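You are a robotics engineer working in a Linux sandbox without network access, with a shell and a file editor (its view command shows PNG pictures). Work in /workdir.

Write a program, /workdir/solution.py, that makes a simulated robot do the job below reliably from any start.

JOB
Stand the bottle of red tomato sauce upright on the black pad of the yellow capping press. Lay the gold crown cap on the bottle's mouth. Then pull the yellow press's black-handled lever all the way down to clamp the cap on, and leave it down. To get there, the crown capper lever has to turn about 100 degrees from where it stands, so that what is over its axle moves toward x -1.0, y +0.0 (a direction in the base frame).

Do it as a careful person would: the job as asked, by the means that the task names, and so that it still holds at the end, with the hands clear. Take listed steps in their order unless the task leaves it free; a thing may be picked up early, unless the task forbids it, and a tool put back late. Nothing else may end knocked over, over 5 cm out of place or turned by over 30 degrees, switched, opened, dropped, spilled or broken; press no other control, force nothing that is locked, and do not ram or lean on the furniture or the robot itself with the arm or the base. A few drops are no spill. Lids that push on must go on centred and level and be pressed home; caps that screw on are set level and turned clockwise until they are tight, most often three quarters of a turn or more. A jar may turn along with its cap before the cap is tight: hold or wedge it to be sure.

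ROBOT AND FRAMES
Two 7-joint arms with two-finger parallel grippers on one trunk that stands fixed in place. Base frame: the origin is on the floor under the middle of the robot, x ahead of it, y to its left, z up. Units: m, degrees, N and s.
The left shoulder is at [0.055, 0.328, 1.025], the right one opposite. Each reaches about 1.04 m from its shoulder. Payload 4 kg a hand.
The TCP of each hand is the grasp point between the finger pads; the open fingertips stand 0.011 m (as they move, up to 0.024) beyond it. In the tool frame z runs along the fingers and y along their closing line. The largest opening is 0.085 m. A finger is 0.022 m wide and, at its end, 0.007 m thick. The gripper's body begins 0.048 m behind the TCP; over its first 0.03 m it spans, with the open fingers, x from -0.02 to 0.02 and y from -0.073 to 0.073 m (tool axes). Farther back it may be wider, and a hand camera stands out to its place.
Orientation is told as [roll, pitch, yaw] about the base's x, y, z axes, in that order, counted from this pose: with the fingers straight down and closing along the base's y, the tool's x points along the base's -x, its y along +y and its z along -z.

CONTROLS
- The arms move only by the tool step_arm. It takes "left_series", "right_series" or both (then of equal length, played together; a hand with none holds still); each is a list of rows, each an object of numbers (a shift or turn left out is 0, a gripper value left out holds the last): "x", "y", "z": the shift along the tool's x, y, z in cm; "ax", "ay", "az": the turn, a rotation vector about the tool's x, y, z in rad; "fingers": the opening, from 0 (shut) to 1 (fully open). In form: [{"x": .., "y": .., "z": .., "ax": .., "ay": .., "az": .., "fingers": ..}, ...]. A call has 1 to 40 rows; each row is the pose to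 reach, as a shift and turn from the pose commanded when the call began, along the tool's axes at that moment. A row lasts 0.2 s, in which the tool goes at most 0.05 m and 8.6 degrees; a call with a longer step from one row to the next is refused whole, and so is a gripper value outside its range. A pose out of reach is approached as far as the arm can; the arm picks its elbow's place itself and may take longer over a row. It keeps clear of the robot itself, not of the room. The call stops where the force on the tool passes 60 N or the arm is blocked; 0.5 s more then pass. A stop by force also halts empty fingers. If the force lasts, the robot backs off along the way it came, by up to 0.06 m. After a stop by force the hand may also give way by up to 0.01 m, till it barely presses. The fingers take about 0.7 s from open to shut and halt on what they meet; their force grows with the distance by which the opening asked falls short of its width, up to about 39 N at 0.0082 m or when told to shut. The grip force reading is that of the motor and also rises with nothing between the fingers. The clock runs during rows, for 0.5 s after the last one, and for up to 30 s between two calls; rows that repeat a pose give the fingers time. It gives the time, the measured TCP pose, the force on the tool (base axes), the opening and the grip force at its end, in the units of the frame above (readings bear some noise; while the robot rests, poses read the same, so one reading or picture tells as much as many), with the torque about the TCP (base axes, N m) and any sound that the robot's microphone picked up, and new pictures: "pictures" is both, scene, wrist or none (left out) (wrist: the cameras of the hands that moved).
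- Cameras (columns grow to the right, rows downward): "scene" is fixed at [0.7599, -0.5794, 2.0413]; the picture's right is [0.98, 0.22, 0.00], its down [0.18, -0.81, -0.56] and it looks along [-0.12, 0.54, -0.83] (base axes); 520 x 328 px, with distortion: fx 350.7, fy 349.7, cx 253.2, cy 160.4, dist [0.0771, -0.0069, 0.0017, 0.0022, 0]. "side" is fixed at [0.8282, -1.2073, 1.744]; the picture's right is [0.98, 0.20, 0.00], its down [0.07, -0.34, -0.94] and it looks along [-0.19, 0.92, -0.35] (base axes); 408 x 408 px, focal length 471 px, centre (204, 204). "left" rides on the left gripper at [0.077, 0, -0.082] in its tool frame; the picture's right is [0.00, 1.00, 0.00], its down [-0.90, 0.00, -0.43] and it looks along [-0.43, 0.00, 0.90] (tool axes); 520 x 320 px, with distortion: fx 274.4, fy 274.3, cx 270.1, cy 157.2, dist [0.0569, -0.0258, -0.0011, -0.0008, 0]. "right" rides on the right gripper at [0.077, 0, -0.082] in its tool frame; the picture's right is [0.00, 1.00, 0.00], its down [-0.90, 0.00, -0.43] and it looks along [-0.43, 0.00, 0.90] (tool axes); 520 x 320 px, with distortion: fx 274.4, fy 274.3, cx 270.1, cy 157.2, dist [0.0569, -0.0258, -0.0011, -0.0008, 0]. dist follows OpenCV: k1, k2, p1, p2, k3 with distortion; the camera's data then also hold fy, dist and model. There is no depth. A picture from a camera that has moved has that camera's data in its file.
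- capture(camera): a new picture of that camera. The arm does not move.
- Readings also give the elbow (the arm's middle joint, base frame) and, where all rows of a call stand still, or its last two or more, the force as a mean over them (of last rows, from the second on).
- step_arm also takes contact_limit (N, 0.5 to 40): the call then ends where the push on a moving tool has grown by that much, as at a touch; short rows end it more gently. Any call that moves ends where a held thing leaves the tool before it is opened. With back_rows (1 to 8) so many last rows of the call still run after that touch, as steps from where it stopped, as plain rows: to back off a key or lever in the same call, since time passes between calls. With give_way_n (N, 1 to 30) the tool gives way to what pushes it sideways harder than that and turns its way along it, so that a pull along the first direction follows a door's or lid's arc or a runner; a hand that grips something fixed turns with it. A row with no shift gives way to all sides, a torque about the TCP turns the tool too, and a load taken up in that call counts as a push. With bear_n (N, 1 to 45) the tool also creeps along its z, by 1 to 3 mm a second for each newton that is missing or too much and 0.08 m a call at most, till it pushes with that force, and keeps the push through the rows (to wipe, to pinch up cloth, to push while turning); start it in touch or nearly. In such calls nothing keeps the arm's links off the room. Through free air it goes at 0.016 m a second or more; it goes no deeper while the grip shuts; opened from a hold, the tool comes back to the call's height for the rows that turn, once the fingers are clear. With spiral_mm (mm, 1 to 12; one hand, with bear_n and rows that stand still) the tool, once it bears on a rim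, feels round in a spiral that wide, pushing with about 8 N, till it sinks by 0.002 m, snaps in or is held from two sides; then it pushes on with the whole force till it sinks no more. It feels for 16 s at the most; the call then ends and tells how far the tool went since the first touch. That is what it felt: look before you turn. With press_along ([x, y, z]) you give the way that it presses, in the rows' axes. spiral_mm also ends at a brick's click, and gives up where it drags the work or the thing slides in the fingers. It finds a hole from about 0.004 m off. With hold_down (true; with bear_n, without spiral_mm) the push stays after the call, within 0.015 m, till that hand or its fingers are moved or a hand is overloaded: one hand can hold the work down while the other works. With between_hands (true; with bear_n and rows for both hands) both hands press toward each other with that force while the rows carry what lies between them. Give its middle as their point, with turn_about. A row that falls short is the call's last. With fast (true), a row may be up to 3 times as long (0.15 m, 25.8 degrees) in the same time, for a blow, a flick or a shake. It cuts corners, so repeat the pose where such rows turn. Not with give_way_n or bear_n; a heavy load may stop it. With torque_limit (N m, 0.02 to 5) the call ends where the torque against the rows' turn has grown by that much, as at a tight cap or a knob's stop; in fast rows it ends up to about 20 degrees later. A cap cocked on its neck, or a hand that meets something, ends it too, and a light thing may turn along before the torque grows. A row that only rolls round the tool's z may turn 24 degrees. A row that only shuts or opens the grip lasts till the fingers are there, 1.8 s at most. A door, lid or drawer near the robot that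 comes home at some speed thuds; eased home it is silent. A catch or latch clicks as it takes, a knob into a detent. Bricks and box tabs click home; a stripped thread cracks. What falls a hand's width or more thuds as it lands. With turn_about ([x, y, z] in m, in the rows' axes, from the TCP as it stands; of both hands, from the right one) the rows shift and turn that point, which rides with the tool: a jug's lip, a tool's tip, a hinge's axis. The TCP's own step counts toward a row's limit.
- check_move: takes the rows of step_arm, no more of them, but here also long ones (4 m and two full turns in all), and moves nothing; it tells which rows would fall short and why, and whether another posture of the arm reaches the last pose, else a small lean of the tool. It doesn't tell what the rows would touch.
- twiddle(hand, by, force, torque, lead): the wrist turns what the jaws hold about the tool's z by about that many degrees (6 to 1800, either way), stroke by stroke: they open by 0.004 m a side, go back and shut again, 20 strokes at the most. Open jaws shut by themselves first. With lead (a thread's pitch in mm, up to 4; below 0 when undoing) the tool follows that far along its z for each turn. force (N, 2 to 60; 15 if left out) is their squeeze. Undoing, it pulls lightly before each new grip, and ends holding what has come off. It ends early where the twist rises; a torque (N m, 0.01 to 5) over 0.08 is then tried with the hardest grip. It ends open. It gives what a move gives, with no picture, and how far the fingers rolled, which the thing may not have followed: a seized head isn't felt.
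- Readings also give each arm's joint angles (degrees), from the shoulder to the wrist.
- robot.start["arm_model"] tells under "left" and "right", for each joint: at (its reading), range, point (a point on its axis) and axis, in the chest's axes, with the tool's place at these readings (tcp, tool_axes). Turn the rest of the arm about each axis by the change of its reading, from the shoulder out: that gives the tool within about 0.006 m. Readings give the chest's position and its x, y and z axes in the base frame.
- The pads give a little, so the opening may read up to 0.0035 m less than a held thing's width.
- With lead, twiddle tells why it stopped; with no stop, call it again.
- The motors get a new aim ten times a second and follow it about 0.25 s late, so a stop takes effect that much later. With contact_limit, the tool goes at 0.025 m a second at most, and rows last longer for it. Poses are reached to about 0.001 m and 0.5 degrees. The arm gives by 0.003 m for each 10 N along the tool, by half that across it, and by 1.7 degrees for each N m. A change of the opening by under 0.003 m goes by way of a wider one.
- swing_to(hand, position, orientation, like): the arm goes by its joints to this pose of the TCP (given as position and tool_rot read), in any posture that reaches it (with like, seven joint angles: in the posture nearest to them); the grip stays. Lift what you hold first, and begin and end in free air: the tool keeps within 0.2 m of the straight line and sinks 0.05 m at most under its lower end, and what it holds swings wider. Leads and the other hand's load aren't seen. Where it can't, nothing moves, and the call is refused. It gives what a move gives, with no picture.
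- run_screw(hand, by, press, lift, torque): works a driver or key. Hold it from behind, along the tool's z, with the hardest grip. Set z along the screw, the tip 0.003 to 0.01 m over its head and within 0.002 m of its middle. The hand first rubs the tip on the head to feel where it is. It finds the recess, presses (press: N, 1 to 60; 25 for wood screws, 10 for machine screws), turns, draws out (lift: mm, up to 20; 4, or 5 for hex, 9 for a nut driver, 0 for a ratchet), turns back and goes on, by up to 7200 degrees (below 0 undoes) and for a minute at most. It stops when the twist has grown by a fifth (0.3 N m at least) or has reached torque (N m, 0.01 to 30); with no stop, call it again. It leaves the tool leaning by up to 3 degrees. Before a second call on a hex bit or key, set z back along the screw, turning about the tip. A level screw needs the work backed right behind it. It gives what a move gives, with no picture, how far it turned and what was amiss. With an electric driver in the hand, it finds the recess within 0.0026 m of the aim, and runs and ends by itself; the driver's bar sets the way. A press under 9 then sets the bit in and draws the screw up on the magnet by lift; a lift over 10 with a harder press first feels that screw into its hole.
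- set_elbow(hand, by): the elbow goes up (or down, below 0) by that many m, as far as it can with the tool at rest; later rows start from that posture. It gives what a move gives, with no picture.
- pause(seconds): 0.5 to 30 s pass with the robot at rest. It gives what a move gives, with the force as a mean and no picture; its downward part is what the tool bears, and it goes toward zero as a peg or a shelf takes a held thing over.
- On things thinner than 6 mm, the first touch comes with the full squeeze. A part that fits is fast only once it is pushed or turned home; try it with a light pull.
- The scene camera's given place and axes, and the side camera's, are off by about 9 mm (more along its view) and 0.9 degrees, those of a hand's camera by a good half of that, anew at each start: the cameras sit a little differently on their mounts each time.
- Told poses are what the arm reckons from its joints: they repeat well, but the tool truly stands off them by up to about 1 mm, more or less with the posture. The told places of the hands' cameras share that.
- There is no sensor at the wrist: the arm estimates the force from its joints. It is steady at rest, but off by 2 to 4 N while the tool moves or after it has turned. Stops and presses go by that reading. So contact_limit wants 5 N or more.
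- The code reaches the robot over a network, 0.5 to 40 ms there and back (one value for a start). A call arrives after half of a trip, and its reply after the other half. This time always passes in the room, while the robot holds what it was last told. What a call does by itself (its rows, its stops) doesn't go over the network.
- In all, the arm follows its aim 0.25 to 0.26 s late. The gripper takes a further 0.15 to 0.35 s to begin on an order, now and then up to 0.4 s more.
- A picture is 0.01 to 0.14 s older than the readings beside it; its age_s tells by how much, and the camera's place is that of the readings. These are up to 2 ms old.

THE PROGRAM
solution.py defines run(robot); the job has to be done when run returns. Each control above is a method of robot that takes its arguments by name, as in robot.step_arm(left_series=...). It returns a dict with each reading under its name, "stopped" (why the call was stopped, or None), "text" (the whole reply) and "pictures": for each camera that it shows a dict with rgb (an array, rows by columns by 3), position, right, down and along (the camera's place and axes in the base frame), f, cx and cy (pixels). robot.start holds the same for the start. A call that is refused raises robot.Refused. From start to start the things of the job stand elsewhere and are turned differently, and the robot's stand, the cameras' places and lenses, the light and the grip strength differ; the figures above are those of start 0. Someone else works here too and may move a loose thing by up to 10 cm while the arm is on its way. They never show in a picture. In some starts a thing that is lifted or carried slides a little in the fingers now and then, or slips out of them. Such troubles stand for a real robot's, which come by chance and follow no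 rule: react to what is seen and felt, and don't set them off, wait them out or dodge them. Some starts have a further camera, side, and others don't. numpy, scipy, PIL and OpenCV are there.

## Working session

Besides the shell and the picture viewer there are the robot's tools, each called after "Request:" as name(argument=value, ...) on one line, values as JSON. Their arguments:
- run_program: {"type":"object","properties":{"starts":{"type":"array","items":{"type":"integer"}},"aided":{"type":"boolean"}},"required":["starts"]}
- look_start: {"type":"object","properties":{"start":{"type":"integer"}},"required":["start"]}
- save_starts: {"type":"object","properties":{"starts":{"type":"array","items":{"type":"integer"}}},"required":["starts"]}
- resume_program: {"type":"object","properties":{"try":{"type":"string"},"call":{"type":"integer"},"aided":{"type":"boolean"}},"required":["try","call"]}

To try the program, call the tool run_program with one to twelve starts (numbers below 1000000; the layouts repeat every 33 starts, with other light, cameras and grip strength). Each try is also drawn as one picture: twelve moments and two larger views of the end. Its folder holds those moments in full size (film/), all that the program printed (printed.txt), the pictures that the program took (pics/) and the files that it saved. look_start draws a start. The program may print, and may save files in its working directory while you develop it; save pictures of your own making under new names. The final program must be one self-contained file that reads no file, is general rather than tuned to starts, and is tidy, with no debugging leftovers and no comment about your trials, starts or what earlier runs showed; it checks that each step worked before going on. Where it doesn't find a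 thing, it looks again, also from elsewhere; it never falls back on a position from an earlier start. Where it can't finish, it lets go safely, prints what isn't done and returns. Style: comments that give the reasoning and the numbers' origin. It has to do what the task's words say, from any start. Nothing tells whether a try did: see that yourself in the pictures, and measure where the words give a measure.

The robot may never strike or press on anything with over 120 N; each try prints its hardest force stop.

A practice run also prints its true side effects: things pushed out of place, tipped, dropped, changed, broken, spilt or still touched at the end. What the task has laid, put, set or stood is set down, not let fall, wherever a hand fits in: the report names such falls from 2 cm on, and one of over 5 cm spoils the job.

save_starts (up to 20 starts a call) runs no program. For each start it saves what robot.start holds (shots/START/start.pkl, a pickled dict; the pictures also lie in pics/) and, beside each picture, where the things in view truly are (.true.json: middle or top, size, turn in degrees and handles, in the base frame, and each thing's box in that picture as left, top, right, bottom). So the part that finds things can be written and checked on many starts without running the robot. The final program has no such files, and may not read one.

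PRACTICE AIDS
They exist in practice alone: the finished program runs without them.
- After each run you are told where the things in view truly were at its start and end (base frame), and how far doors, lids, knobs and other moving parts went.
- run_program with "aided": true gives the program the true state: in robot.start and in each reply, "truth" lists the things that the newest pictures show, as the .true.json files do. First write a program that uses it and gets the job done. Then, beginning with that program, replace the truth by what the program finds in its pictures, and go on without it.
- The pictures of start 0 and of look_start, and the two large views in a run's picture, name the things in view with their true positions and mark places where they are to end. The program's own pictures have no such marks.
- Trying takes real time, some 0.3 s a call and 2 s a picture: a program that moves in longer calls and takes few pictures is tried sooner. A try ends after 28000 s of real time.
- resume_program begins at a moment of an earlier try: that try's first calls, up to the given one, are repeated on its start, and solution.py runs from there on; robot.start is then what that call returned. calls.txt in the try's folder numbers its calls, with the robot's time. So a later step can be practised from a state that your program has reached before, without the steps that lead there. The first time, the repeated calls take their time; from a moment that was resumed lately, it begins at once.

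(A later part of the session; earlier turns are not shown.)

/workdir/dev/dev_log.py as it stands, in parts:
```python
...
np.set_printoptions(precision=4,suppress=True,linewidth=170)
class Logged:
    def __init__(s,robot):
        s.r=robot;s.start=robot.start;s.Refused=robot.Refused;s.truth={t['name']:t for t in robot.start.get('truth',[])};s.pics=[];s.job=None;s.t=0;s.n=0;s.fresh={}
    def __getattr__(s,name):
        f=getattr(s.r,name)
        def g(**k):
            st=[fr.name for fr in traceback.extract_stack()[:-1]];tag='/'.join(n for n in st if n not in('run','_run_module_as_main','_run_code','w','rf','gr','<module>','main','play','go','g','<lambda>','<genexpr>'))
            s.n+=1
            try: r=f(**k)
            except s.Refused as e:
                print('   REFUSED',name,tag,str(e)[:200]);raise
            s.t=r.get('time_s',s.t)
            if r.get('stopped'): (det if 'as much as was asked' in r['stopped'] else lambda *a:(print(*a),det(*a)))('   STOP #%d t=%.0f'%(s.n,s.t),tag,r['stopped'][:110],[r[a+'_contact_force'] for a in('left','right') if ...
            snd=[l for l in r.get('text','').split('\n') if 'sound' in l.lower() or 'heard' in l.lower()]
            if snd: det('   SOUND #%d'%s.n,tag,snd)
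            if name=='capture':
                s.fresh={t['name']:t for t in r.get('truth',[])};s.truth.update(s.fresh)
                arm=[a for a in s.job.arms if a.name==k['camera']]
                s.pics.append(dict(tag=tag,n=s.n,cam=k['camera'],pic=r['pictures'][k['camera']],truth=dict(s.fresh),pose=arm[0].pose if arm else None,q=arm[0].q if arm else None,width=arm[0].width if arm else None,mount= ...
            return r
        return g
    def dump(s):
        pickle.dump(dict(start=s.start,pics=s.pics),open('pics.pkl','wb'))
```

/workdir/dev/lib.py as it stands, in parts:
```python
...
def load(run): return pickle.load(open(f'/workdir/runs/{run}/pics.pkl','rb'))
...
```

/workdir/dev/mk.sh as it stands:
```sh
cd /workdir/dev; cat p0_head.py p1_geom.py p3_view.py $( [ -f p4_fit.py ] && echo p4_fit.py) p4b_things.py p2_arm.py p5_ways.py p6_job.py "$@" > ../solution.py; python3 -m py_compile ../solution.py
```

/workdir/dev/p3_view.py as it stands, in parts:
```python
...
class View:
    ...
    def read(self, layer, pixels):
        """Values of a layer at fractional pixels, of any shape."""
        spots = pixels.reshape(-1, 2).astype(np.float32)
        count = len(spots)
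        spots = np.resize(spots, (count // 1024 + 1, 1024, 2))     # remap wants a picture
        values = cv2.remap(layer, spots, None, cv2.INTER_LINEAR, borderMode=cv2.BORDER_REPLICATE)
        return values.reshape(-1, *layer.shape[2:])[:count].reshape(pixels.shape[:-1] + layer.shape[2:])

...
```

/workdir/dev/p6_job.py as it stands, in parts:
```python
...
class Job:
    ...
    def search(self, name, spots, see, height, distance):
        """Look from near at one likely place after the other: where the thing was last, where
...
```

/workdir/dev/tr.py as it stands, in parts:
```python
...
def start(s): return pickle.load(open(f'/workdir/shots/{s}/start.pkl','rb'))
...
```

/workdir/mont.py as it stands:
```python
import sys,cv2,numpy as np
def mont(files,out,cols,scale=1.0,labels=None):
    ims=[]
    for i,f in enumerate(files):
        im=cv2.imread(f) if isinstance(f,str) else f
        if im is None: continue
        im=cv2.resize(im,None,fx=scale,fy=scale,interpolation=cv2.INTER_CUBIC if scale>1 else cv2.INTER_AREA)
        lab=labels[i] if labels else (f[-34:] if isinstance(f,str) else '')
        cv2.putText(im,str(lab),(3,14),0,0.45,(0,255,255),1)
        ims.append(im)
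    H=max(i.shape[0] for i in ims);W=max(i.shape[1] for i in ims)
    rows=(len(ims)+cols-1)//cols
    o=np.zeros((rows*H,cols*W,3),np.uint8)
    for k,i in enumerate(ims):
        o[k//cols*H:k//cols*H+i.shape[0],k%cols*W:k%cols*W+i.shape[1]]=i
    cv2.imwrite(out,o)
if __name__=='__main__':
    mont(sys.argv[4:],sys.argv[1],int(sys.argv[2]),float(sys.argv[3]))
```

Request:
resume_program(try="038_start1026", call=242)

```text
start 1026: the program ran to its end; ended at 404 s after 0 calls; force stops 0; side effects: none; picture: runs/053_start1026/film.png
truly, at the start (base frame, m): sauce bottle middle [0.898, -0.204, 0.97], turned -88.0 degrees; capper bottle stand top [0.736, -0.04, 0.87], turned -90.0 degrees; crown cap middle [0.887, 0.147, 0.863], turned 157.0 degrees; first sauce bottle mouth top [0.898, -0.204, 1.08], turned -88.0 degrees; crown capper lever middle [0.79, -0.084, 1.407], turned to 0.0 degrees (shut 0.0, open 105.0); brass weight middle [0.686, -0.5, 0.891], turned -90.0 degrees
truly, at the end (base frame, m): sauce bottle middle [0.737, -0.039, 0.98], turned -89.0 degrees; capper bottle stand top [0.736, -0.04, 0.87], turned -90.0 degrees; crown cap middle [0.737, -0.04, 1.093], turned 122.0 degrees; first sauce bottle mouth top [0.737, -0.039, 1.09], turned -89.0 degrees; crown capper lever middle [0.606, -0.084, 1.298], turned to 84.3 degrees (shut 0.0, open 105.0); crown capper ram middle [0.736, -0.04, 1.172], slid to 0.0706 (shut 0.0, open 0.088)
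truly, parts that move: crown capper lever turns from 0 (shut) to 105 (open) degrees: 0 at the start, 0 to 84.3 on the way, 84.3 at the end; crown capper ram slides from 0 (shut) to 88 (open) mm: 0 at the start, 0 to 70.6 on the way, 70.6 at the end; bottle corker lever turns from 0 (shut) to 105 (open) degrees: 0 at the start, 0 to 0 on the way, 0 at the end; bottle corker ram slides from 0 (shut) to 100 (open) mm: 0 at the start, 0 to 0 on the way, 0 at the end; left balance pan slides from 0 (shut) to 20 (open) mm: 0 at the start, 0 to 0 on the way, 0 at the end; balance beam turns from 0 (shut) to 8 (open) degrees: 0 at the start, 0 to 0 on the way, 0 at the end
time_s: 403.6
left_position: [0.3736, 0.3346, 1.1296]
left_tool_rot: [-0.2, 0.1, -0.1]
left_contact_force: [2.5, 0.6, -0.6]
left_mean force: [2.23, 0.91, -0.65]
left_moment: [0.04, 0.48, -0.04]
left_grip_width: 0.0445
left_finger_force: 0.1
left_joint angles: [-107.8, -17.1, -81.1, 89.7, -17.1, 93.0, -153.7]
left_elbow: [0.0888, 0.2031, 1.4249]
right_position: [0.4569, -0.1389, 1.3157]
right_tool_rot: [-94.5, -28.5, 132.0]
right_contact_force: [0.0, -3.9, 2.7]
right_mean force: [-0.09, -3.9, 2.42]
right_moment: [-0.38, 0.3, 0.24]
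right_grip_width: 0.0
right_finger_force: 17.9
right_joint angles: [-96.1, 35.2, -130.6, 131.1, 3.9, -20.2, -96.3]
right_elbow: [0.0189, -0.5661, 1.3707]
right joints allow a turn about the tool's z of: [190.0, -340.0]
chest position: [0.0001, -0.0001, 1.0247]
chest axes: [[1.0, 0.0, 0.0], [0.0, 1.0, 0.0], [0.0, 0.0, 1.0]]
```

Request:
resume_program(try="038_start1026", call=246)

```text
start 1026: the program ran to its end; ended at 424 s after 0 calls; force stops 0; side effects: none; picture: runs/054_start1026/film.png
truly, at the start (base frame, m): sauce bottle middle [0.898, -0.204, 0.97], turned -88.0 degrees; capper bottle stand top [0.736, -0.04, 0.87], turned -90.0 degrees; crown cap middle [0.887, 0.147, 0.863], turned 157.0 degrees; first sauce bottle mouth top [0.898, -0.204, 1.08], turned -88.0 degrees; crown capper lever middle [0.79, -0.084, 1.407], turned to 0.0 degrees (shut 0.0, open 105.0); brass weight middle [0.686, -0.5, 0.891], turned -90.0 degrees
truly, at the end (base frame, m): sauce bottle middle [0.737, -0.039, 0.98], turned -89.0 degrees; capper bottle stand top [0.736, -0.04, 0.87], turned -90.0 degrees; crown cap middle [0.737, -0.04, 1.093], turned 122.0 degrees; first sauce bottle mouth top [0.737, -0.039, 1.09], turned -89.0 degrees; crown capper lever middle [0.622, -0.084, 1.333], turned to 70.7 degrees (shut 0.0, open 105.0); crown capper ram middle [0.736, -0.04, 1.183], slid to 0.0593 (shut 0.0, open 0.088); bottle corker ram middle [0.736, 0.22, 1.398], slid to 0.0 (shut 0.0, open 0.1); bottle corker lever middle [0.795, 0.176, 1.551], turned to 0.0 degrees (shut 0.0, open 105.0)
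truly, parts that move: crown capper lever turns from 0 (shut) to 105 (open) degrees: 0 at the start, 0 to 84.3 on the way, 70.7 at the end; crown capper ram slides from 0 (shut) to 88 (open) mm: 70.6 at the start, 45.9 to 70.6 on the way, 59.3 at the end; bottle corker lever turns from 0 (shut) to 105 (open) degrees: 0 at the start, 0 to 0 on the way, 0 at the end; bottle corker ram slides from 0 (shut) to 100 (open) mm: 0 at the start, 0 to 0 on the way, 0 at the end
time_s: 424.2
left_position: [0.3737, 0.3349, 1.1296]
left_tool_rot: [-0.2, 0.1, -0.1]
left_contact_force: [1.1, 0.7, 0.5]
left_moment: [-0.01, -0.01, 0.1]
left_grip_width: 0.0445
left_finger_force: 0.1
left_joint angles: [-107.8, -17.1, -81.1, 89.7, -17.1, 93.0, -153.7]
left_elbow: [0.089, 0.203, 1.4249]
right_position: [0.54, -0.083, 1.4127]
right_tool_rot: [0.2, -55.1, 0.0]
right_contact_force: [1.2, -2.1, -0.3]
right_moment: [0.19, 0.01, 0.11]
right_grip_width: 0.0
right_finger_force: 17.6
right_joint angles: [4.1, 17.0, -71.5, 52.7, -113.3, -89.4, -51.5]
right_elbow: [0.1779, -0.3309, 1.4288]
chest position: [0.0001, -0.0001, 1.0247]
chest axes: [[1.0, 0.0, 0.0], [0.0, 1.0, 0.0], [0.0, 0.0, 1.0]]
```

Request:
resume_program(try="038_start1026", call=243)

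```text
start 1026: the program ran to its end; ended at 411 s after 0 calls; force stops 0; side effects: none; picture: runs/055_start1026/film.png
truly, at the start (base frame, m): sauce bottle middle [0.898, -0.204, 0.97], turned -88.0 degrees; capper bottle stand top [0.736, -0.04, 0.87], turned -90.0 degrees; crown cap middle [0.887, 0.147, 0.863], turned 157.0 degrees; first sauce bottle mouth top [0.898, -0.204, 1.08], turned -88.0 degrees; crown capper lever middle [0.79, -0.084, 1.407], turned to 0.0 degrees (shut 0.0, open 105.0); brass weight middle [0.686, -0.5, 0.891], turned -90.0 degrees
truly, at the end (base frame, m): sauce bottle middle [0.737, -0.039, 0.98], turned -89.0 degrees; capper bottle stand top [0.736, -0.04, 0.87], turned -90.0 degrees; crown cap middle [0.737, -0.04, 1.093], turned 122.0 degrees; first sauce bottle mouth top [0.737, -0.039, 1.09], turned -89.0 degrees; crown capper lever middle [0.606, -0.084, 1.298], turned to 84.3 degrees (shut 0.0, open 105.0); crown capper ram middle [0.736, -0.04, 1.172], slid to 0.0706 (shut 0.0, open 0.088)
truly, parts that move: crown capper lever turns from 0 (shut) to 105 (open) degrees: 0 at the start, 0 to 84.3 on the way, 84.3 at the end; crown capper ram slides from 0 (shut) to 88 (open) mm: 70.6 at the start, 70.6 to 70.6 on the way, 70.6 at the end
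time_s: 411.4
left_position: [0.3736, 0.3346, 1.1296]
left_tool_rot: [-0.2, 0.1, -0.1]
left_contact_force: [1.2, 1.0, 0.4]
left_moment: [0.13, 0.35, 0.1]
left_grip_width: 0.0445
left_finger_force: 0.1
left_joint angles: [-107.8, -17.1, -81.1, 89.7, -17.1, 93.0, -153.7]
left_elbow: [0.089, 0.2031, 1.4248]
right_position: [0.3277, -0.0672, 1.3475]
right_tool_rot: [-87.1, -42.5, 168.1]
right_contact_force: [-2.2, -3.4, 2.6]
right_moment: [-0.43, 0.03, -0.4]
right_grip_width: 0.0
right_finger_force: 17.3
right_joint angles: [-63.4, -15.3, -37.9, 115.2, -93.1, 107.7, -28.3]
right_elbow: [0.0031, -0.2309, 1.4301]
chest position: [0.0001, -0.0001, 1.0247]
chest axes: [[1.0, 0.0, 0.0], [0.0, 1.0, 0.0], [0.0, 0.0, 1.0]]
```

Request:
resume_program(try="038_start1026", call=244)

```text
start 1026: the program ran to its end; ended at 420 s after 0 calls; force stops 0; side effects: none; picture: runs/056_start1026/film.png
truly, at the start (base frame, m): sauce bottle middle [0.898, -0.204, 0.97], turned -88.0 degrees; capper bottle stand top [0.736, -0.04, 0.87], turned -90.0 degrees; crown cap middle [0.887, 0.147, 0.863], turned 157.0 degrees; first sauce bottle mouth top [0.898, -0.204, 1.08], turned -88.0 degrees; crown capper lever middle [0.79, -0.084, 1.407], turned to 0.0 degrees (shut 0.0, open 105.0); brass weight middle [0.686, -0.5, 0.891], turned -90.0 degrees
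truly, at the end (base frame, m): sauce bottle middle [0.737, -0.039, 0.98], turned -89.0 degrees; capper bottle stand top [0.736, -0.04, 0.87], turned -90.0 degrees; crown cap middle [0.737, -0.04, 1.093], turned 122.0 degrees; first sauce bottle mouth top [0.737, -0.039, 1.09], turned -89.0 degrees; crown capper lever middle [0.649, -0.084, 1.367], turned to 54.8 degrees (shut 0.0, open 105.0); crown capper ram middle [0.736, -0.04, 1.197], slid to 0.0459 (shut 0.0, open 0.088); bottle corker lever middle [0.795, 0.176, 1.551], turned to 0.0 degrees (shut 0.0, open 105.0); bottle corker ram middle [0.736, 0.22, 1.398], slid to 0.0 (shut 0.0, open 0.1)
truly, parts that move: crown capper lever turns from 0 (shut) to 105 (open) degrees: 0 at the start, 0 to 84.3 on the way, 54.8 at the end; crown capper ram slides from 0 (shut) to 88 (open) mm: 70.6 at the start, 45.9 to 70.6 on the way, 45.9 at the end; bottle corker lever turns from 0 (shut) to 105 (open) degrees: 0 at the start, 0 to 0 on the way, 0 at the end; bottle corker ram slides from 0 (shut) to 100 (open) mm: 0 at the start, 0 to 0 on the way, 0 at the end
time_s: 419.6
left_position: [0.3736, 0.3346, 1.1296]
left_tool_rot: [-0.2, 0.1, -0.1]
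left_contact_force: [0.5, 1.3, -0.2]
left_moment: [-0.2, 0.05, -0.17]
left_grip_width: 0.0445
left_finger_force: 0.1
left_joint angles: [-107.8, -17.1, -81.1, 89.7, -17.1, 93.1, -153.7]
left_elbow: [0.089, 0.2031, 1.4248]
right_position: [0.62, -0.1584, 1.4645]
right_tool_rot: [-113.1, -61.9, 124.6]
right_contact_force: [1.1, -1.2, -0.7]
right_moment: [-0.07, -0.18, 0.04]
right_grip_width: 0.0
right_finger_force: 17.3
right_joint angles: [-57.2, 26.6, -109.7, 99.4, -49.1, -41.7, -75.8]
right_elbow: [0.1481, -0.4909, 1.4041]
chest position: [0.0001, -0.0001, 1.0247]
chest axes: [[1.0, 0.0, 0.0], [0.0, 1.0, 0.0], [0.0, 0.0, 1.0]]
```

Request:
resume_program(try="038_start1026", call=245)

```text
start 1026: the program ran to its end; ended at 422 s after 0 calls; force stops 0; side effects: none; picture: runs/057_start1026/film.png
truly, at the start (base frame, m): sauce bottle middle [0.898, -0.204, 0.97], turned -88.0 degrees; capper bottle stand top [0.736, -0.04, 0.87], turned -90.0 degrees; crown cap middle [0.887, 0.147, 0.863], turned 157.0 degrees; first sauce bottle mouth top [0.898, -0.204, 1.08], turned -88.0 degrees; crown capper lever middle [0.79, -0.084, 1.407], turned to 0.0 degrees (shut 0.0, open 105.0); brass weight middle [0.686, -0.5, 0.891], turned -90.0 degrees
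truly, at the end (base frame, m): sauce bottle middle [0.737, -0.039, 0.98], turned -89.0 degrees; capper bottle stand top [0.736, -0.04, 0.87], turned -90.0 degrees; crown cap middle [0.737, -0.04, 1.093], turned 122.0 degrees; first sauce bottle mouth top [0.737, -0.039, 1.09], turned -89.0 degrees; crown capper lever middle [0.649, -0.084, 1.367], turned to 54.8 degrees (shut 0.0, open 105.0); crown capper ram middle [0.736, -0.04, 1.197], slid to 0.0459 (shut 0.0, open 0.088); bottle corker lever middle [0.795, 0.176, 1.551], turned to 0.0 degrees (shut 0.0, open 105.0); bottle corker ram middle [0.736, 0.22, 1.398], slid to 0.0 (shut 0.0, open 0.1)
truly, parts that move: crown capper lever turns from 0 (shut) to 105 (open) degrees: 0 at the start, 0 to 84.3 on the way, 54.8 at the end; crown capper ram slides from 0 (shut) to 88 (open) mm: 70.6 at the start, 45.9 to 70.6 on the way, 45.9 at the end; bottle corker lever turns from 0 (shut) to 105 (open) degrees: 0 at the start, 0 to 0 on the way, 0 at the end; bottle corker ram slides from 0 (shut) to 100 (open) mm: 0 at the start, 0 to 0 on the way, 0 at the end
time_s: 421.9
left_position: [0.3736, 0.3349, 1.1296]
left_tool_rot: [-0.2, 0.1, -0.1]
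left_contact_force: [0.3, 1.7, 0.4]
left_moment: [-0.13, 0.03, -0.15]
left_grip_width: 0.0445
left_finger_force: 0.1
left_joint angles: [-107.8, -17.1, -81.0, 89.7, -17.1, 93.0, -153.7]
left_elbow: [0.089, 0.203, 1.4249]
right_position: [0.6499, -0.1656, 1.4577]
right_tool_rot: [-52.9, -79.6, 49.4]
right_contact_force: [2.4, -1.4, 1.0]
right_moment: [0.06, 0.14, -0.04]
right_grip_width: 0.0
right_finger_force: 17.6
right_joint angles: [-26.9, 20.9, -89.3, 76.2, -82.2, -63.9, -64.2]
right_elbow: [0.1829, -0.4059, 1.4198]
chest position: [0.0001, -0.0001, 1.0247]
chest axes: [[1.0, 0.0, 0.0], [0.0, 1.0, 0.0], [0.0, 0.0, 1.0]]
```

```bash
cd /workdir/dev; python3 - <<'E'
s=open('dev_log.py').read()
s=s.replace("""            s.t=r.get('time_s',s.t)
""","""            t0=s.t;s.t=r.get('time_s',s.t)
            if name=='swing_to':
                dq=np.array(r[k['hand']+'_joint angles'])-k['like']
                SW.write('#%d t=%.1f dt=%.1f %s like %s dq %s pos %s\\n'%(s.n,s.t,s.t-t0,k['hand'],np.round(k['like'],1),dq.round(1),np.round(k['position'],3)));SW.flush()
                if np.abs(dq).max()>12: print('   OTHER POSTURE #%d'%s.n,tag,np.round(k['like']),dq.round())
""").replace("class Logged:","SW=open('swings.txt','w')\nclass Logged:")
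s=s.replace("print('   REFUSED',name,tag,str(e)[:200]);raise","print('   REFUSED',name,tag,str(e)[:200]);SW.write('REFUSED %s\\n'%k);raise")
open('dev_log.py','w').write(s)
E
sh mk.sh dev_log.py dev_run.py; for r in 1003 1010 1012 1015 1029 1033 1046 1047; do tail -16 ../runs/038_start$r/calls.txt | awk '{printf "%s:%.1f ", substr($4,1,2), $2-p; p=$2} END{print ""}'; done
```

```text
st:284.3 st:1.4 st:1.7 sw:2.7 sw:2.8 sw:2.7 sw:2.7 sw:3.9 sw:4.0 st:0.7 st:1.0 st:4.9 st:6.9 st:1.5 sw:3.9 sw:3.7 
st:225.9 st:1.3 st:1.5 st:1.9 sw:1.9 sw:1.7 st:0.7 st:0.9 st:4.9 st:6.2 st:1.5 sw:3.4 sw:3.4 sw:3.4 sw:2.9 sw:2.7 
sw:250.7 sw:2.4 sw:1.4 sw:1.5 sw:1.8 sw:1.6 st:0.7 st:1.0 st:4.9 st:5.4 st:1.6 sw:3.5 sw:3.6 sw:3.3 sw:3.5 sw:3.5 
sw:289.1 sw:1.8 sw:2.0 sw:2.2 sw:1.6 sw:1.7 sw:3.0 sw:3.0 sw:3.0 st:0.7 st:0.9 st:4.9 st:7.2 st:1.5 sw:4.1 sw:4.0 
st:341.9 st:1.3 st:4.2 st:1.3 st:1.5 st:1.6 st:2.0 sw:2.4 sw:2.4 st:0.7 st:1.0 st:4.9 st:5.7 st:1.6 sw:3.3 sw:3.5 
st:263.5 st:1.3 st:1.3 st:1.9 sw:5.8 sw:2.0 sw:2.2 sw:2.1 sw:2.0 st:0.7 st:0.9 st:4.9 st:5.4 st:1.5 sw:3.3 sw:3.6 
st:222.9 st:1.3 st:2.2 sw:2.5 sw:2.0 sw:1.9 st:0.8 st:0.9 st:5.0 st:6.3 st:1.6 sw:1.8 sw:2.8 sw:2.3 sw:2.5 sw:2.6 
st:205.3 st:2.0 sw:1.3 sw:1.2 sw:2.1 sw:1.9 st:0.7 st:0.9 st:5.0 st:5.8 st:1.5 sw:2.4 sw:2.3 sw:2.5 sw:2.5 sw:2.6 
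```

Request:
run_program(starts=[1026])

```text
start 1026: the program ran to its end; ended at 338 s after 205 calls; force stops 0; side effects: none; picture: runs/058_start1026/film.png
truly, at the start (base frame, m): sauce bottle middle [0.898, -0.204, 0.97], turned -88.0 degrees; capper bottle stand top [0.736, -0.04, 0.87], turned -90.0 degrees; crown cap middle [0.887, 0.147, 0.863], turned 157.0 degrees; first sauce bottle mouth top [0.898, -0.204, 1.08], turned -88.0 degrees; crown capper lever middle [0.79, -0.084, 1.407], turned to 0.0 degrees (shut 0.0, open 105.0); brass weight middle [0.686, -0.5, 0.891], turned -90.0 degrees
truly, at the end (base frame, m): sauce bottle middle [0.737, -0.039, 0.98], turned -88.0 degrees; capper bottle stand top [0.736, -0.04, 0.87], turned -90.0 degrees; crown cap middle [-29.15, 37.85, -99.997], turned 152.0 degrees; first sauce bottle mouth top [0.737, -0.039, 1.09], turned -88.0 degrees; crown capper lever middle [0.599, -0.084, 1.247], turned to 103.2 degrees (shut 0.0, open 105.0); brass weight middle [0.686, -0.5, 0.891], turned -90.0 degrees
truly, parts that move: crown capper lever turns from 0 (shut) to 105 (open) degrees: 0 at the start, 0 to 103.3 on the way, 103.2 at the end; crown capper ram slides from 0 (shut) to 88 (open) mm: 0 at the start, 0 to 86.5 on the way, 86.5 at the end; bottle corker ram slides from 0 (shut) to 100 (open) mm: 0 at the start, 0 to 0 on the way, 0 at the end; bottling bench cap drawer slides from 0 (shut) to 234 (open) mm: 0 at the start, 0 to 0 on the way, 0 at the end; bottling bench cork drawer slides from 0 (shut) to 234 (open) mm: 0 at the start, 0 to 0 on the way, 0 at the end; left balance pan slides from 0 (shut) to 20 (open) mm: 0 at the start, 0 to 0 on the way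, 0 at the end; bottle corker lever turns from 0 (shut) to 105 (open) degrees: 0 at the start, 0 to 0 on the way, 0 at the end
   OTHER POSTURE #38 stand_bottle/begin_work/begin/swing/swing [ -47.   50. -128.  107.  -23.  -74.   -1.] [-29. -25.  12.  -0.  -2.  20. -41.]
   REFUSED swing_to lay_cap/fetch_cap/begin_work/begin/swing/swing it found no way there; nothing moved
calls 205 cpu 17
```

```bash
cd /workdir; cut -c1-200 runs/058_start1026/swings.txt | sed 's/  */ /g' | head -90; python3 -c "
import pickle
S=pickle.load(open('shots/22/start.pkl','rb'));print(S['arm_model']['right']['range'])"
```

```text
#1 t=2.5 dt=2.5 right like [ -77.3 -5.6 -61.5 75.5 -15. 94.6 -143.1] dq [ 3.5 0.9 1.9 -0.2 1.4 -0.1 -1.4] pos [ 0.411 -0.32 1.237]
#2 t=4.5 dt=2.0 right like [ -44.9 10.8 -46.6 61.2 -8.5 94.2 -138.7] dq [-1.6 0.3 -2.6 0.1 0.9 -0.3 -0.8] pos [ 0.489 -0.303 1.27 ]
#3 t=6.7 dt=2.2 right like [ -12.5 27.2 -31.8 46.8 -2.1 93.7 -134.3] dq [ 1. -0.3 2.2 0. -1.2 0.1 0.5] pos [ 0.591 -0.208 1.219]
#6 t=10.8 dt=3.4 right like [ -8.9 18.4 -48.5 80.8 31.4 50.2 -83.6] dq [ 0.1 0.1 -0.1 -0.2 0.1 0.2 0.1] pos [ 0.616 -0.095 1.173]
#9 t=14.9 dt=3.4 right like [-21.9 2.1 -50.6 93.9 40.1 32.3 -34. ] dq [ 1.1 0.2 1. -0.2 0.5 0.3 -0.4] pos [ 0.606 -0.155 1.264]
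#10 t=17.1 dt=2.2 right like [-33.6 29. -74. 90.2 39.3 38.1 -6.8] dq [ 0.9 -1.2 2.2 -0.2 -2.5 -0.6 1.8] pos [ 0.631 -0.115 1.137]
#11 t=19.1 dt=2.0 right like [-46.3 55.7 -98.4 86.6 38.1 43.5 20.8] dq [-0.2 -1.3 1.7 -0.2 -2.9 -0.7 2.1] pos [ 0.633 -0.138 1.154]
#14 t=22.4 dt=2.6 right like [-34. 55.6 -98.4 68.9 38.3 64.5 58.1] dq [ 0.2 1.4 -2.4 0.2 2.7 1. -1.5] pos [ 0.639 -0.115 1.167]
#15 t=24.9 dt=2.5 right like [ -21.6 56.8 -100.1 51.5 41.3 86.3 93.4] dq [ 0.1 0.6 -1.4 -0.1 1.4 0.4 -0.4] pos [ 0.623 -0.099 1.173]
#20 t=30.3 dt=4.7 right like [ -37.3 48.1 -104.1 71.9 66.8 87.1 149.7] dq [-0.3 -0.6 0.8 0.3 -0.6 -0.8 0.2] pos [ 0.635 -0.271 1.165]
#23 t=34.9 dt=3.9 right like [-24.5 85.1 -95.6 55.5 34.8 66.4 141.5] dq [ 0. -0.5 1.2 -0.4 -1.6 -0. 1.1] pos [ 0.705 -0.082 0.966]
#26 t=38.3 dt=2.7 right like [-12.7 55.8 -80. 80.4 69.5 57.9 151.5] dq [ 0.4 -1.2 2. -0.2 -1.9 -1.2 0.8] pos [ 0.657 -0.026 0.995]
#29 t=42.1 dt=3.1 right like [-24.6 62.7 -75.4 90.5 24.9 29.2 121.9] dq [-0.2 0.3 -0.3 0.1 0.6 -0.1 -0.4] pos [0.592 0.02 0.979]
#30 t=44.8 dt=2.7 right like [-36.8 70.7 -72.9 100.7 -17.8 1.8 91.6] dq [-0.2 0.3 -0.2 0.1 5.8 -0.2 -5.9] pos [ 0.673 -0.068 0.967]
#33 t=48.3 dt=2.8 right like [-29.8 73.6 -82.6 108.6 -27.5 -31.3 55.4] dq [ 0.1 -0.5 0.6 0.1 0.9 0.1 -1.5] pos [ 0.686 -0.033 0.998]
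#34 t=50.5 dt=2.2 right like [-22.8 76.4 -92.2 116.4 -43. -64.2 25. ] dq [-0.2 -2.6 2.6 0. 0.1 2.6 -2.5] pos [ 0.645 -0.047 0.966]
#37 t=54.6 dt=3.3 right like [ -34.8 61.8 -108.6 111.5 -32.9 -68. 10.6] dq [-1.7 -4.6 4.5 0. 0. 3.5 -6.2] pos [ 0.689 -0.162 1.273]
#38 t=57.7 dt=3.1 right like [ -46.6 49.8 -127.7 106.5 -22.9 -74.4 -1.2] dq [-28.7 -25.1 11.8 -0.1 -1.6 19.5 -41.2] pos [ 0.573 -0.269 1.545]
#39 t=60.4 dt=2.7 right like [ -59.7 49.1 -100.8 111.4 -27.3 -54.4 -65.8] dq [-0.3 -1. 0.7 -0.1 0.1 0.9 -1.4] pos [ 0.697 -0.35 1.32 ]
#40 t=62.2 dt=1.8 right like [-44. 73.4 -85.7 116.3 -30.1 -53.9 -89.2] dq [ 0. 0.9 -0.7 0.2 0.2 -0.8 0.8] pos [ 0.724 -0.25 0.992]
#44 t=66.6 dt=2.8 right like [-42.7 73.1 -84.7 113.5 -30.2 -52.2 -89.1] dq [ 0.1 -0.4 0.6 -0.1 0.4 0.3 -0.6] pos [ 0.74 -0.246 0.992]
#81 t=108.6 dt=3.8 right like [-14.6 62.5 -87.5 111.7 -64.9 -82. -89.2] dq [-0.1 -3.1 3.3 0.1 -1.3 3.9 -1.8] pos [ 0.628 -0.11 0.964]
#82 t=110.8 dt=2.2 right like [-15.8 57.3 -91.7 97. -95. -76.4 -70. ] dq [-0.1 -2.9 3.4 -0.1 -2.7 3.7 0.7] pos [ 0.587 -0.087 0.981]
#85 t=114.1 dt=2.6 right like [ -6.7 55.3 -85.2 127.8 -96.7 -57.9 -72.4] dq [-0.1 -0.1 0.1 0.3 0.3 0.4 -0.4] pos [ 0.339 -0.035 0.856]
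#86 t=116.2 dt=2.1 right like [ 3.3 59.9 -77.8 97.1 -88. -60.8 -71.6] dq [ 0.9 -2.9 4. -0.1 -2.5 3.8 0. ] pos [0.535 0.084 0.91 ]
#87 t=118.2 dt=2.0 right like [ 13.3 64.5 -70.5 66.1 -79.6 -64. -70.4] dq [ 0.3 -1.1 2.5 0.1 -1.9 1.9 -0.2] pos [0.726 0.105 0.964]
#90 t=121.7 dt=2.8 right like [ -1.9 53.3 -77.5 74. -74. -40.2 -81.4] dq [ 0.2 -0.5 0.9 0. -0.2 0.3 -0.5] pos [0.747 0.099 1.169]
#91 t=123.1 dt=1.4 right like [ -3.4 38.1 -80.8 78.4 -65.7 -32. -84.8] dq [ 0.5 -1.9 3.2 -0.2 -1.5 2.3 -0.9] pos [0.637 0.148 1.363]
#92 t=124.5 dt=1.4 right like [ -5. 23.3 -85. 82.7 -57.2 -24.1 -87.7] dq [ 0.1 -0.9 1.1 -0. -0.1 0.8 -0.9] pos [0.463 0.198 1.486]
#93 t=126.7 dt=2.2 right like [ -40.3 14.8 -83.7 86.2 -44.8 5.8 -107.4] dq [ 0. -0.2 0.6 0.1 -6.7 0.5 6.5] pos [0.566 0.041 1.442]
#94 t=129.0 dt=2.3 right like [ -75.8 7.2 -83.4 89.6 -32.3 34.9 -126.2] dq [-1.2 1. -2.6 0.3 2.7 -1.1 -1.8] pos [ 0.607 -0.184 1.303]
#95 t=131.3 dt=2.3 right like [-111.2 -0.4 -83.2 93.1 -19.7 64. -144.9] dq [ 6.6 -0.3 6.7 0.2 -0.4 -0.3 0.2] pos [ 0.484 -0.435 1.159]
#96 t=133.6 dt=2.3 right like [-109.7 -22. -76.3 89.9 -21.4 95.1 -147.5] dq [-0.8 -1.4 1.2 0.1 -1.4 0.7 1.6] pos [ 0.374 -0.336 1.129]
#97 t=136.3 dt=2.7 left like [-125.5 -3.9 -74.9 113.1 -16.8 54. -156.3] dq [ 3.7 0.7 2.8 0.1 1. -0.5 -1.2] pos [0.347 0.549 1.031]
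#98 t=138.1 dt=1.8 left like [-122.4 -25.5 -83.8 93.6 -18. 67.4 -146.2] dq [-0.5 -2. 1.8 -0.1 -2.5 1. 2.2] pos [0.463 0.464 1.111]
#99 t=139.8 dt=1.7 left like [-123. -47.8 -95.5 74.1 -20.2 81.3 -134.9] dq [-0.3 0.9 -1.9 -0.2 1.7 -0.5 -1.5] pos [0.553 0.307 1.071]
#100 t=141.6 dt=1.8 left like [-123.6 -70.1 -107.2 54.5 -22.4 95.2 -123.6] dq [ 0.4 -1.3 3.2 -0.3 -2.6 1. 1.5] pos [0.566 0.166 0.918]
#101 t=143.5 dt=1.9 left like [-113.5 -77.2 -112.2 51.4 -0.1 84.2 -114.1] dq [ 0.6 -1.4 4.1 -0. -3.9 0.3 2. ] pos [0.607 0.102 0.93 ]
#102 t=145.4 dt=1.9 left like [-103.8 -83. -120.3 48.6 24.8 72.3 -106. ] dq [ 0.7 -1.3 4.4 -0.2 -5. -0.5 2.4] pos [ 0.629 -0.049 0.937]
#105 t=149.9 dt=3.8 left like [-102.5 -77.9 -108.9 73.1 36.3 56.3 -47.3] dq [-1.1 2.3 -4.7 0.1 6. 2. -3.6] pos [0.657 0.09 1.064]
#106 t=153.6 dt=3.7 left like [-101.9 -71.6 -101.8 97.8 52.9 40.9 9. ] dq [ 0.3 -0.9 1.1 0.4 -0.9 -1.3 0.5] pos [0.624 0.243 1.132]
#107 t=155.2 dt=1.6 left like [-108.3 -55.2 -122.8 94.7 44.9 32.2 -1.4] dq [ 1.1 -1.3 2.7 0.2 -3.9 -1.7 2.6] pos [0.658 0.174 0.992]
#108 t=157.0 dt=1.8 left like [-115. -37.9 -144.9 91.2 37.7 24.7 -12.4] dq [ 2. -0.9 3.4 0.1 -4.5 -1.3 3.5] pos [0.636 0.002 0.991]
#111 t=159.7 dt=2.0 left like [-101.9 -39.5 -123.9 89.7 49. 8.1 0.2] dq [-0.1 0. -0.1 0. 0.5 -0.1 -0.5] pos [ 0.668 -0.059 1.12 ]
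#112 t=162.3 dt=2.6 left like [-103.8 -52.5 -119.2 85.3 48.7 -29. 22.1] dq [ 0.5 -0.9 1.5 0.1 -0.3 -1. -1.1] pos [ 0.641 -0.235 1.06 ]
#113 t=164.9 dt=2.6 left like [-105.6 -65.5 -114.4 81. 47.9 -66.1 44.4] dq [ 0.5 -0.9 1.7 0. -0.9 -0.9 -0.9] pos [ 0.522 -0.34 0.968]
#114 t=167.2 dt=2.3 left like [-106.3 -64. -98.9 81.9 78.5 -66.6 29. ] dq [ 0. -0.3 0.6 -0.3 -0.1 -0.4 -0.5] pos [ 0.588 -0.181 0.943]
#115 t=169.4 dt=2.2 left like [-107.5 -61.5 -85.2 82.7 110. -66.1 14.6] dq [-0.2 -0.3 0.5 -0.2 -0.4 -0.7 0.2] pos [0.633 0.041 0.995]
#118 t=173.5 dt=3.4 left like [-118.1 -53.9 -100.1 95.3 90. -62.9 -31.3] dq [-0.2 -0.1 0.2 -0. -0.3 -0.5 0.3] pos [0.644 0.052 0.954]
#119 t=176.5 dt=3.0 left like [-128.6 -45.9 -115.5 108.1 70.2 -59.1 -77.4] dq [ 0.3 -0.4 0.4 0.2 -0.6 -0.3 0.1] pos [0.652 0.078 0.956]
#120 t=179.5 dt=3.0 left like [-139. -38. -130.9 120.9 50.5 -55.2 -123.4] dq [ 0.7 -0.7 1.4 -0. 0.3 -1.1 -0.9] pos [0.645 0.129 0.966]
#123 t=183.7 dt=3.5 left like [-145.1 -44.6 -126.8 110.4 59.5 -71. -75.6] dq [ 1. -0.9 1.8 0.2 -0.8 -1.2 -0.6] pos [0.682 0.119 0.986]
#124 t=186.8 dt=3.1 left like [-151.9 -50.5 -124.1 100. 68.1 -85.7 -27.1] dq [ 1. -1.3 2.4 -0.2 -1.1 -1.8 -0.9] pos [0.687 0.123 0.984]
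#125 t=189.9 dt=3.1 left like [-158.6 -56.3 -121.3 89.5 76.8 -100.3 21.5] dq [ 0.6 -1. 2. -0.3 -1.1 -1.6 -0.7] pos [0.665 0.145 0.966]
#128 t=194.9 dt=4.2 left like [-144.4 -47. -127.7 122.4 49. -80.7 -42.2] dq [ 1. -0.9 1.5 0.1 -0.5 -1. -0.7] pos [0.64 0.121 0.967]
#131 t=197.7 dt=2.1 left like [-133.7 -49.5 -133.4 127.1 42.8 -79. -62.9] dq [ 0.7 -0.7 1.2 -0.1 -0. -0.9 -0.9] pos [0.57 0.015 0.919]
#132 t=200.7 dt=3.0 left like [-126.4 -50.8 -134.5 115.3 -2.4 -72.2 -48.3] dq [ 1.7 -1.5 3.2 0. 0.1 -0. -3.2] pos [0.701 0.037 1.079]
#133 t=203.7 dt=3.0 left like [-119.9 -51.4 -136.7 103.6 -47.7 -64.4 -32.9] dq [ 3.1 -2.3 5.5 -0.3 -1. 3.7 -2.8] pos [0.719 0.103 1.166]
#134 t=206.7 dt=3.0 left like [-113.3 -52.1 -139. 91.9 -92.9 -56.7 -17.4] dq [ 2.7 -1.8 5.3 -0.1 -2.9 3.9 0.5] pos [0.683 0.125 1.105]
#135 t=209.6 dt=2.9 left like [-106.7 -52.7 -141.3 80.2 -138.2 -49. -2. ] dq [ 0.6 -0.7 1.3 -0.4 -1.4 0.1 0.9] pos [0.614 0.006 0.966]
#139 t=214.9 dt=2.5 left like [-123.5 -62.8 -133.3 81.8 -129.6 -56.3 -3.9] dq [ 0.6 -0.8 1.8 -0.1 -1.9 0.9 1.1] pos [0.677 0.274 0.987]
REFUSED {'hand': 'left', 'position': [0.6412263914856773, 0.4970798991331453, 1.0386957729393884], 'orientation': [104.93282033828962, 37.10224040271813, -0.7829353455082397], 'like': [-140.8697932728
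#141 t=217.4 dt=2.5 left like [-122.1 -39.4 -113.5 89.8 -146.6 -48.2 2. ] dq [-0. 0. 0. -0. -0.2 0.1 0.5] pos [0.614 0.411 1.137]
#142 t=219.2 dt=1.8 left like [-121.3 -15.3 -95.6 98. -161.8 -40.9 6.8] dq [ 0.1 0.8 -0.6 0.2 1.5 0.1 -1.1] pos [0.514 0.559 1.174]
#143 t=220.9 dt=1.7 left like [ -99.2 -3.7 -106.9 92. -160.6 -45. -2.3] dq [ 0.4 -0.3 0.6 -0.1 -0.5 -0. 0.1] pos [0.58 0.304 1.215]
#144 t=222.8 dt=1.9 left like [ -77.1 7.1 -117.7 85.8 -160.8 -49.1 -10.4] dq [ 6.2 1.6 3.3 0.2 4.6 -0.7 -4. ] pos [0.502 0.066 1.285]
#145 t=224.3 dt=1.5 left like [ -55.1 17.9 -128.4 79.6 -161.1 -53.3 -18.4] dq [ 3.1 1.1 0.4 0. 3.7 -0.7 -3. ] pos [ 0.326 -0.073 1.377]
#146 t=226.9 dt=2.6 left like [ -25.9 30.1 -84.6 70.5 -151.7 -52.1 -36. ] dq [ 0.1 0.7 -1.1 -0.1 1.7 -0.5 -1.2] pos [0.584 0.002 1.283]
#147 t=229.5 dt=2.6 left like [ 0.1 41.2 -41.3 61.3 -145.9 -50.1 -50.6] dq [-0.5 0.4 -1.3 0.1 1.3 -0.1 -0.6] pos [0.753 0.072 1.075]
#148 t=232.2 dt=2.7 left like [ 26.2 52.3 2.1 52.2 -140.2 -48.2 -65.1] dq [-0.2 -0.1 -0.1 0.2 -0.2 0.3 0.1] pos [0.842 0.131 0.984]
#168 t=257.7 dt=2.1 left like [ 48.6 26.4 -7.2 62.8 -115.3 -46.1 -99.8] dq [-0.5 0.3 -1.1 -0.6 0.2 -0.7 0.2] pos [ 0.647 -0.133 1.305]
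#169 t=259.8 dt=2.1 left like [ 42.3 14.8 -20.1 71.6 -89.9 -20.9 -126.5] dq [ 0.1 -0. -0. 0.1 0. -0.2 -0. ] pos [ 0.522 -0.216 1.469]
#170 t=262.1 dt=2.3 left like [ 5.2 7.5 -35.9 76.2 -71.1 7.2 -134.1] dq [-1.1 0. -1.5 0.3 -3.1 -0.6 3.2] pos [ 0.554 -0.1 1.517]
#171 t=264.5 dt=2.4 left like [ -32.1 0.1 -51.8 80.8 -52.3 35.4 -141.8] dq [ 3.3 0.1 3.3 -0. -0. 0. 0.2] pos [0.546 0. 1.428]
#172 t=266.8 dt=2.3 left like [ -69.3 -7.3 -67.6 85.3 -33.4 63.7 -149.4] dq [ 0.2 0.3 0.1 0. 0.1 -0.1 0.2] pos [0.513 0.156 1.254]
#173 t=269.1 dt=2.3 left like [-106.6 -14.6 -83.4 89.8 -14.6 91.9 -157. ] dq [ 0.4 -0.1 0.4 0.2 -0.1 -0.1 -0.1] pos [0.374 0.335 1.129]
#174 t=271.4 dt=2.3 right like [ -87.2 14.8 -86.1 90.1 -23.6 89.1 -145.6] dq [ 1.1 -2.4 4.3 -0.1 -2.5 1.6 2.8] pos [ 0.371 -0.238 1.186]
#175 t=273.8 dt=2.4 right like [ -63.8 53. -97.2 90.3 -24.5 82.3 -145.3] dq [-0.5 -2.7 3.2 0. -3. 1.7 3.3] pos [ 0.35 -0.189 1.256]
#176 t=275.5 dt=1.7 right like [ -53.7 29.9 -81.3 87. -10.4 76.7 -126.5] dq [ 0.8 -2.3 3.9 -0. -3.1 0.9 2.9] pos [ 0.417 -0.151 1.153]
#177 t=277.3 dt=1.8 right like [ -43.2 9.5 -68.6 83.8 6.8 69.5 -111. ] dq [-0.9 1.1 -2.3 -0.3 1.6 0.4 -1.2] pos [ 0.489 -0.183 1.172]
#178 t=278.9 dt=1.6 right like [-32.6 -10.9 -55.9 80.5 23.9 62.2 -95.4] dq [ 0. 0.2 -0.3 -0.1 0.5 0.2 -0.2] pos [ 0.501 -0.206 1.337]
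#179 t=281.6 dt=2.7 right like [-15. 7.4 -58.1 70.2 63.1 58.8 -83.4] dq [ 1.8 -0.1 2.2 -0.4 -0.8 -0. 0.5] pos [ 0.62 -0.186 1.432]
#180 t=284.1 dt=2.5 right like [ 2.6 25.6 -60.1 60. 101.8 55.2 -71.2] dq [ 1.6 -1.2 4.3 0.1 -2.4 -1.7 -0.2] pos [ 0.721 -0.083 1.492]
#192 t=308.5 dt=1.5 right like [ 6.5 -8.3 -61.9 103.4 83.8 77.4 -104.3] dq [-1. -0.2 -0.7 -0.3 -0.5 -0.3 0.5] pos [ 0.415 -0.114 1.383]
#193 t=310.7 dt=2.2 right like [-15.6 -7. -48.1 102. 84.8 72. -73.5] dq [ 1.1 -0. 1. 0.4 0.4 -0.1 -0.4] pos [ 0.501 -0.355 1.389]
#194 t=312.9 dt=2.2 right like [-36.7 -5.5 -33.6 100.9 86.2 66.9 -43.2] dq [ 3. 0.2 2.8 0.2 0.5 0.5 -0.4] pos [ 0.435 -0.614 1.391]
#195 t=314.7 dt=1.8 right like [-14.4 5.7 -50.3 76.7 76.3 78.3 -47.4] dq [ 2.7 -0.2 3.3 0.2 -0.4 -0.4 -0.1] pos [ 0.573 -0.355 1.414]
#196 t=316.5 dt=1.8 right like [ 5. 16.7 -69.7 52.4 65.9 89.1 -51.1] dq [-0.1 0.8 -1.9 -0.2 1.7 1.1 -0.4] pos [ 0.541 -0.083 1.412]
#202 t=332.3 dt=2.1 right like [-39.9 9. -72.9 76.4 36.3 80.1 -85.5] dq [ 2.3 -1.5 4.7 0. -2.5 -1.1 1.8] pos [ 0.521 -0.278 1.246]
#203 t=334.2 dt=1.9 right like [ -66.2 9.2 -68.9 79. 16.3 84.3 -109.8] dq [ 2.2 -1. 4. 0. -1.6 -0.4 1.8] pos [ 0.459 -0.416 1.185]
[[-175.0, 175.0], [-126.0, 126.0], [-175.0, 175.0], [2.0, 145.0], [-175.0, 175.0], [-117.0, 117.0], [-175.0, 175.0]]
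```

```bash
cd /workdir/runs; python3 - <<'E'
import glob,re
for f in sorted(glob.glob('0*/detail.txt')):
    L=open(f).read().split('\n');out=[];cur=None
    for l in L:
        m=re.match(r'\s+grip ([\d.]+)',l)
        if m and 0.02<float(m[1])<0.04: cur=[m[1]];out.append(cur)
        elif m: cur=None
        m=re.search(r'carry_cap (\w+) w=([\d.]+)',l)
        if m and cur is not None: cur.append(m[2] if m[1]=='True' else 'LOST')
    s=[' '.join(x[3:] if x!='LOST' else x for x in c) for c in out if len(c)>1]
    if s: print(f[:-11].replace('_start','/'),' | '.join(s),end=';  ')
E
```

```text
014/0 307 304 304 304;  015/1 312 312 312 312;  015/2 317 317 307 307;  015/3 312 308 308 308;  015/4 317 317 317 317;  015/5 313 313 313 313;  015/6 304 304 304 304;  015/7 314 314 314 307;  015/8 321 321 316 316;  016/11 317 317 317 317;  016/12 304 304 304 304;  016/13 308 305 305 305;  016/14 311 304 304 304 | 308 308 308 308;  016/15 308 308 308 308;  016/17 307 307 307 307;  016/18 32 304 304 304;  016/19 303 303 303 303;  016/20 321 321 321 321;  016/9 32 320 320 320;  019/10 321 321 321 321;  019/16 316 316 316 316;  019/21 318 318 318 318;  019/22 32 320 320 320;  019/23 313 313 313 313;  019/24 308 LOST | 308 308 308 308;  019/25 305 305 305 305;  019/31 32 320 320 320;  020/26 308 304 304 304;  020/27 312 312 312 312;  020/28 312 312 312 312;  020/29 312 312 312 303;  020/30 313 313 313 313;  020/32 315 315 315 315;  020/58 314 314 314 307;  020/64 32 320 320 320;  024/0 304 LOST;  024/16 313 313 313;  024/2 307 307 307;  025/16 316 316 316 | 316 316 316 | 307 307 307 307;  025/18 314 LOST | 304 304 304 | 307 307 307 | 317 317 317 317;  025/2 317 317 317 | 314 314 314 | 317 317 317 317;  025/7 304 285 LOST | 314 314 314 314;  027/121 315 315 315 315;  031/121 319 319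 319 319;  032/3 312 312 312 312;  032/5 32 320 320 320;  036/204 312 308 308 308;  036/222 308 308 308 308;  036/228 317 317 317 317;  037/204 308 308 308 308 | 312 312;  037/222 312 312 312 312 | 316 316;  037/3 312 312 312 312 | 312 312;  037/9 32 320 320 320 | 308 308;  045/1026 317 317 317 317;  045/1033 316 316 316 316;  058/1026 314 314 314 314;  
```

```bash
cd /workdir/dev; cat lib.py | head -40; python3 - <<'E'
import json,glob,numpy as np
for st in range(33):
    T={}
    for f in glob.glob('/workdir/shots/%d/pics/*.true.json'%st):
        j=json.load(open(f)); j=j if isinstance(j,list) else j.get('things',j)
        for t in j: T[t['name']]=t
    try:
        o=np.array(T['capper bottle stand']['top']);print(st,o[:2].round(2),'yaw',T['capper bottle stand']['yaw'],'cap',(np.array(T['crown cap']['centre'])-o)[:2].round(2),'bottle',(np.array(T['sauce bottle']['centre'])-o)[:2].round(2))
    except Exception as e: print(st,'?',e)
E
```

```text
import sys,pickle,time,glob,os
for f in ('p0_head','p1_geom','p3_view','p4_fit','p4b_things'): exec(open('/workdir/dev/'+f+'.py').read())
sys.path.insert(0,'/workdir')
from mont import mont
np.set_printoptions(precision=2,suppress=True,linewidth=170)
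def load(run): return pickle.load(open(f'/workdir/runs/{run}/pics.pkl','rb'))
def tbench(D):
    p=[t for t in D['start']['truth'] if t['name']=='capper bottle stand'][0];return np.array([p['top'][0],p['top'][1],p['yaw']+90])
def calib(D,cam,off=(0.02,-0.01,3),verbose=False):
    B=Bench(*(tbench(D)+off));S=[];m=None
    for p in D['pics']:
        if 'calibrate' in p['tag'] and p['cam']==cam:
            v=View(p['pic']);match,pose=polish_press(v,B.pose_xy);e=press_edges(v,Bench(*pose))
            if e is not None: S.append((v,e));B,m=fit_press(S,B);err=0
            if verbose: print('  ',p['n'],'%.2f'%match,e is not None and len(e),(B.pose_xy-tbench(D))*(1e3,1e3,1),m[:3]*1e3,np.degrees(m[3:]),'%.2f'%err)
    return B,m
RUNS=['010_start1','010_start6','010_start22','010_start30','009_start25','009_start31']
def wrap(degrees): return (degrees + 180.0) % 360.0 - 180.0
0 [ 0.79 -0.09] yaw -90.0 cap [-0.09  0.32] bottle [-0.01 -0.19]
1 [ 0.81 -0.09] yaw -135.0 cap [0.08 0.31] bottle [-0.19 -0.03]
2 [0.59 0.56] yaw -90.0 cap [-0.14  0.12] bottle [ 0.1  -0.35]
3 [ 0.74 -0.04] yaw -90.0 cap [0.15 0.19] bottle [ 0.16 -0.16]
4 [0.59 0.56] yaw -90.0 cap [-0.12  0.06] bottle [-0.05 -0.11]
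5 [0.79 0.11] yaw -90.0 cap [0.11 0.11] bottle [-0.03 -0.37]
6 [ 0.56 -0.69] yaw 180.0 cap [-0.06  0.13] bottle [-0.26  0.12]
7 [ 0.85 -0.05] yaw -135.0 cap [0.01 0.13] bottle [-0.26 -0.26]
8 [0.59 0.61] yaw -90.0 cap [-0.15 -0.02] bottle [ 0.07 -0.34]
9 [ 0.85 -0.05] yaw -135.0 cap [0.07 0.18] bottle [-0.06 -0.27]
10 [0.74 0.16] yaw -90.0 cap [-0.09  0.07] bottle [ 0.16 -0.4 ]
11 [0.69 0.56] yaw -90.0 cap [-0.14  0.06] bottle [ 0.1  -0.38]
12 [ 0.85 -0.05] yaw -135.0 cap [0.03 0.11] bottle [ 0.01 -0.17]
13 [ 0.85 -0.05] yaw -135.0 cap [0.12 0.28] bottle [-0.18  0.01]
14 [ 0.85 -0.05] yaw -135.0 cap [0.12 0.33] bottle [-0.1  -0.19]
15 [ 0.85 -0.05] yaw -135.0 cap [-0.05  0.08] bottle [-0.08 -0.1 ]
16 [ 0.61 -0.64] yaw 180.0 cap [-0.06  0.12] bottle [-0.18 -0.08]
17 [0.69 0.56] yaw -90.0 cap [-0.13  0.07] bottle [ 0.02 -0.41]
18 [ 0.74 -0.04] yaw -90.0 cap [-0.04  0.17] bottle [-0.09 -0.18]
19 [ 0.81 -0.09] yaw -135.0 cap [-0.1   0.04] bottle [-0.21 -0.27]
20 [0.69 0.56] yaw -90.0 cap [-0.03  0.14] bottle [-0.03 -0.25]
21 [ 0.81 -0.09] yaw -135.0 cap [0.09 0.26] bottle [-0.05 -0.11]
22 [0.74 0.16] yaw -90.0 cap [0.2  0.23] bottle [-0.1  -0.35]
23 [0.69 0.31] yaw -90.0 cap [-0.07  0.35] bottle [ 0.27 -0.25]
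24 [ 0.74 -0.04] yaw -90.0 cap [-0.1   0.29] bottle [-0.15 -0.31]
25 [ 0.85 -0.05] yaw -135.0 cap [0.07 0.07] bottle [-0.13 -0.38]
26 [ 0.81 -0.09] yaw -135.0 cap [0.06 0.27] bottle [ 0.03 -0.22]
27 [ 0.61 -0.64] yaw 180.0 cap [0.15 0.08] bottle [-0.34 -0.03]
28 [ 0.81 -0.09] yaw -135.0 cap [0.08 0.13] bottle [-0.13 -0.23]
29 [0.79 0.11] yaw -90.0 cap [0.07 0.11] bottle [-0.12 -0.31]
30 [ 0.85 -0.05] yaw -135.0 cap [0.1  0.07] bottle [ 0.04 -0.3 ]
31 [ 0.81 -0.09] yaw -135.0 cap [0.04 0.09] bottle [-0.26 -0.06]
32 [0.74 0.16] yaw -90.0 cap [-0.12  0.06] bottle [ 0.22 -0.26]
```

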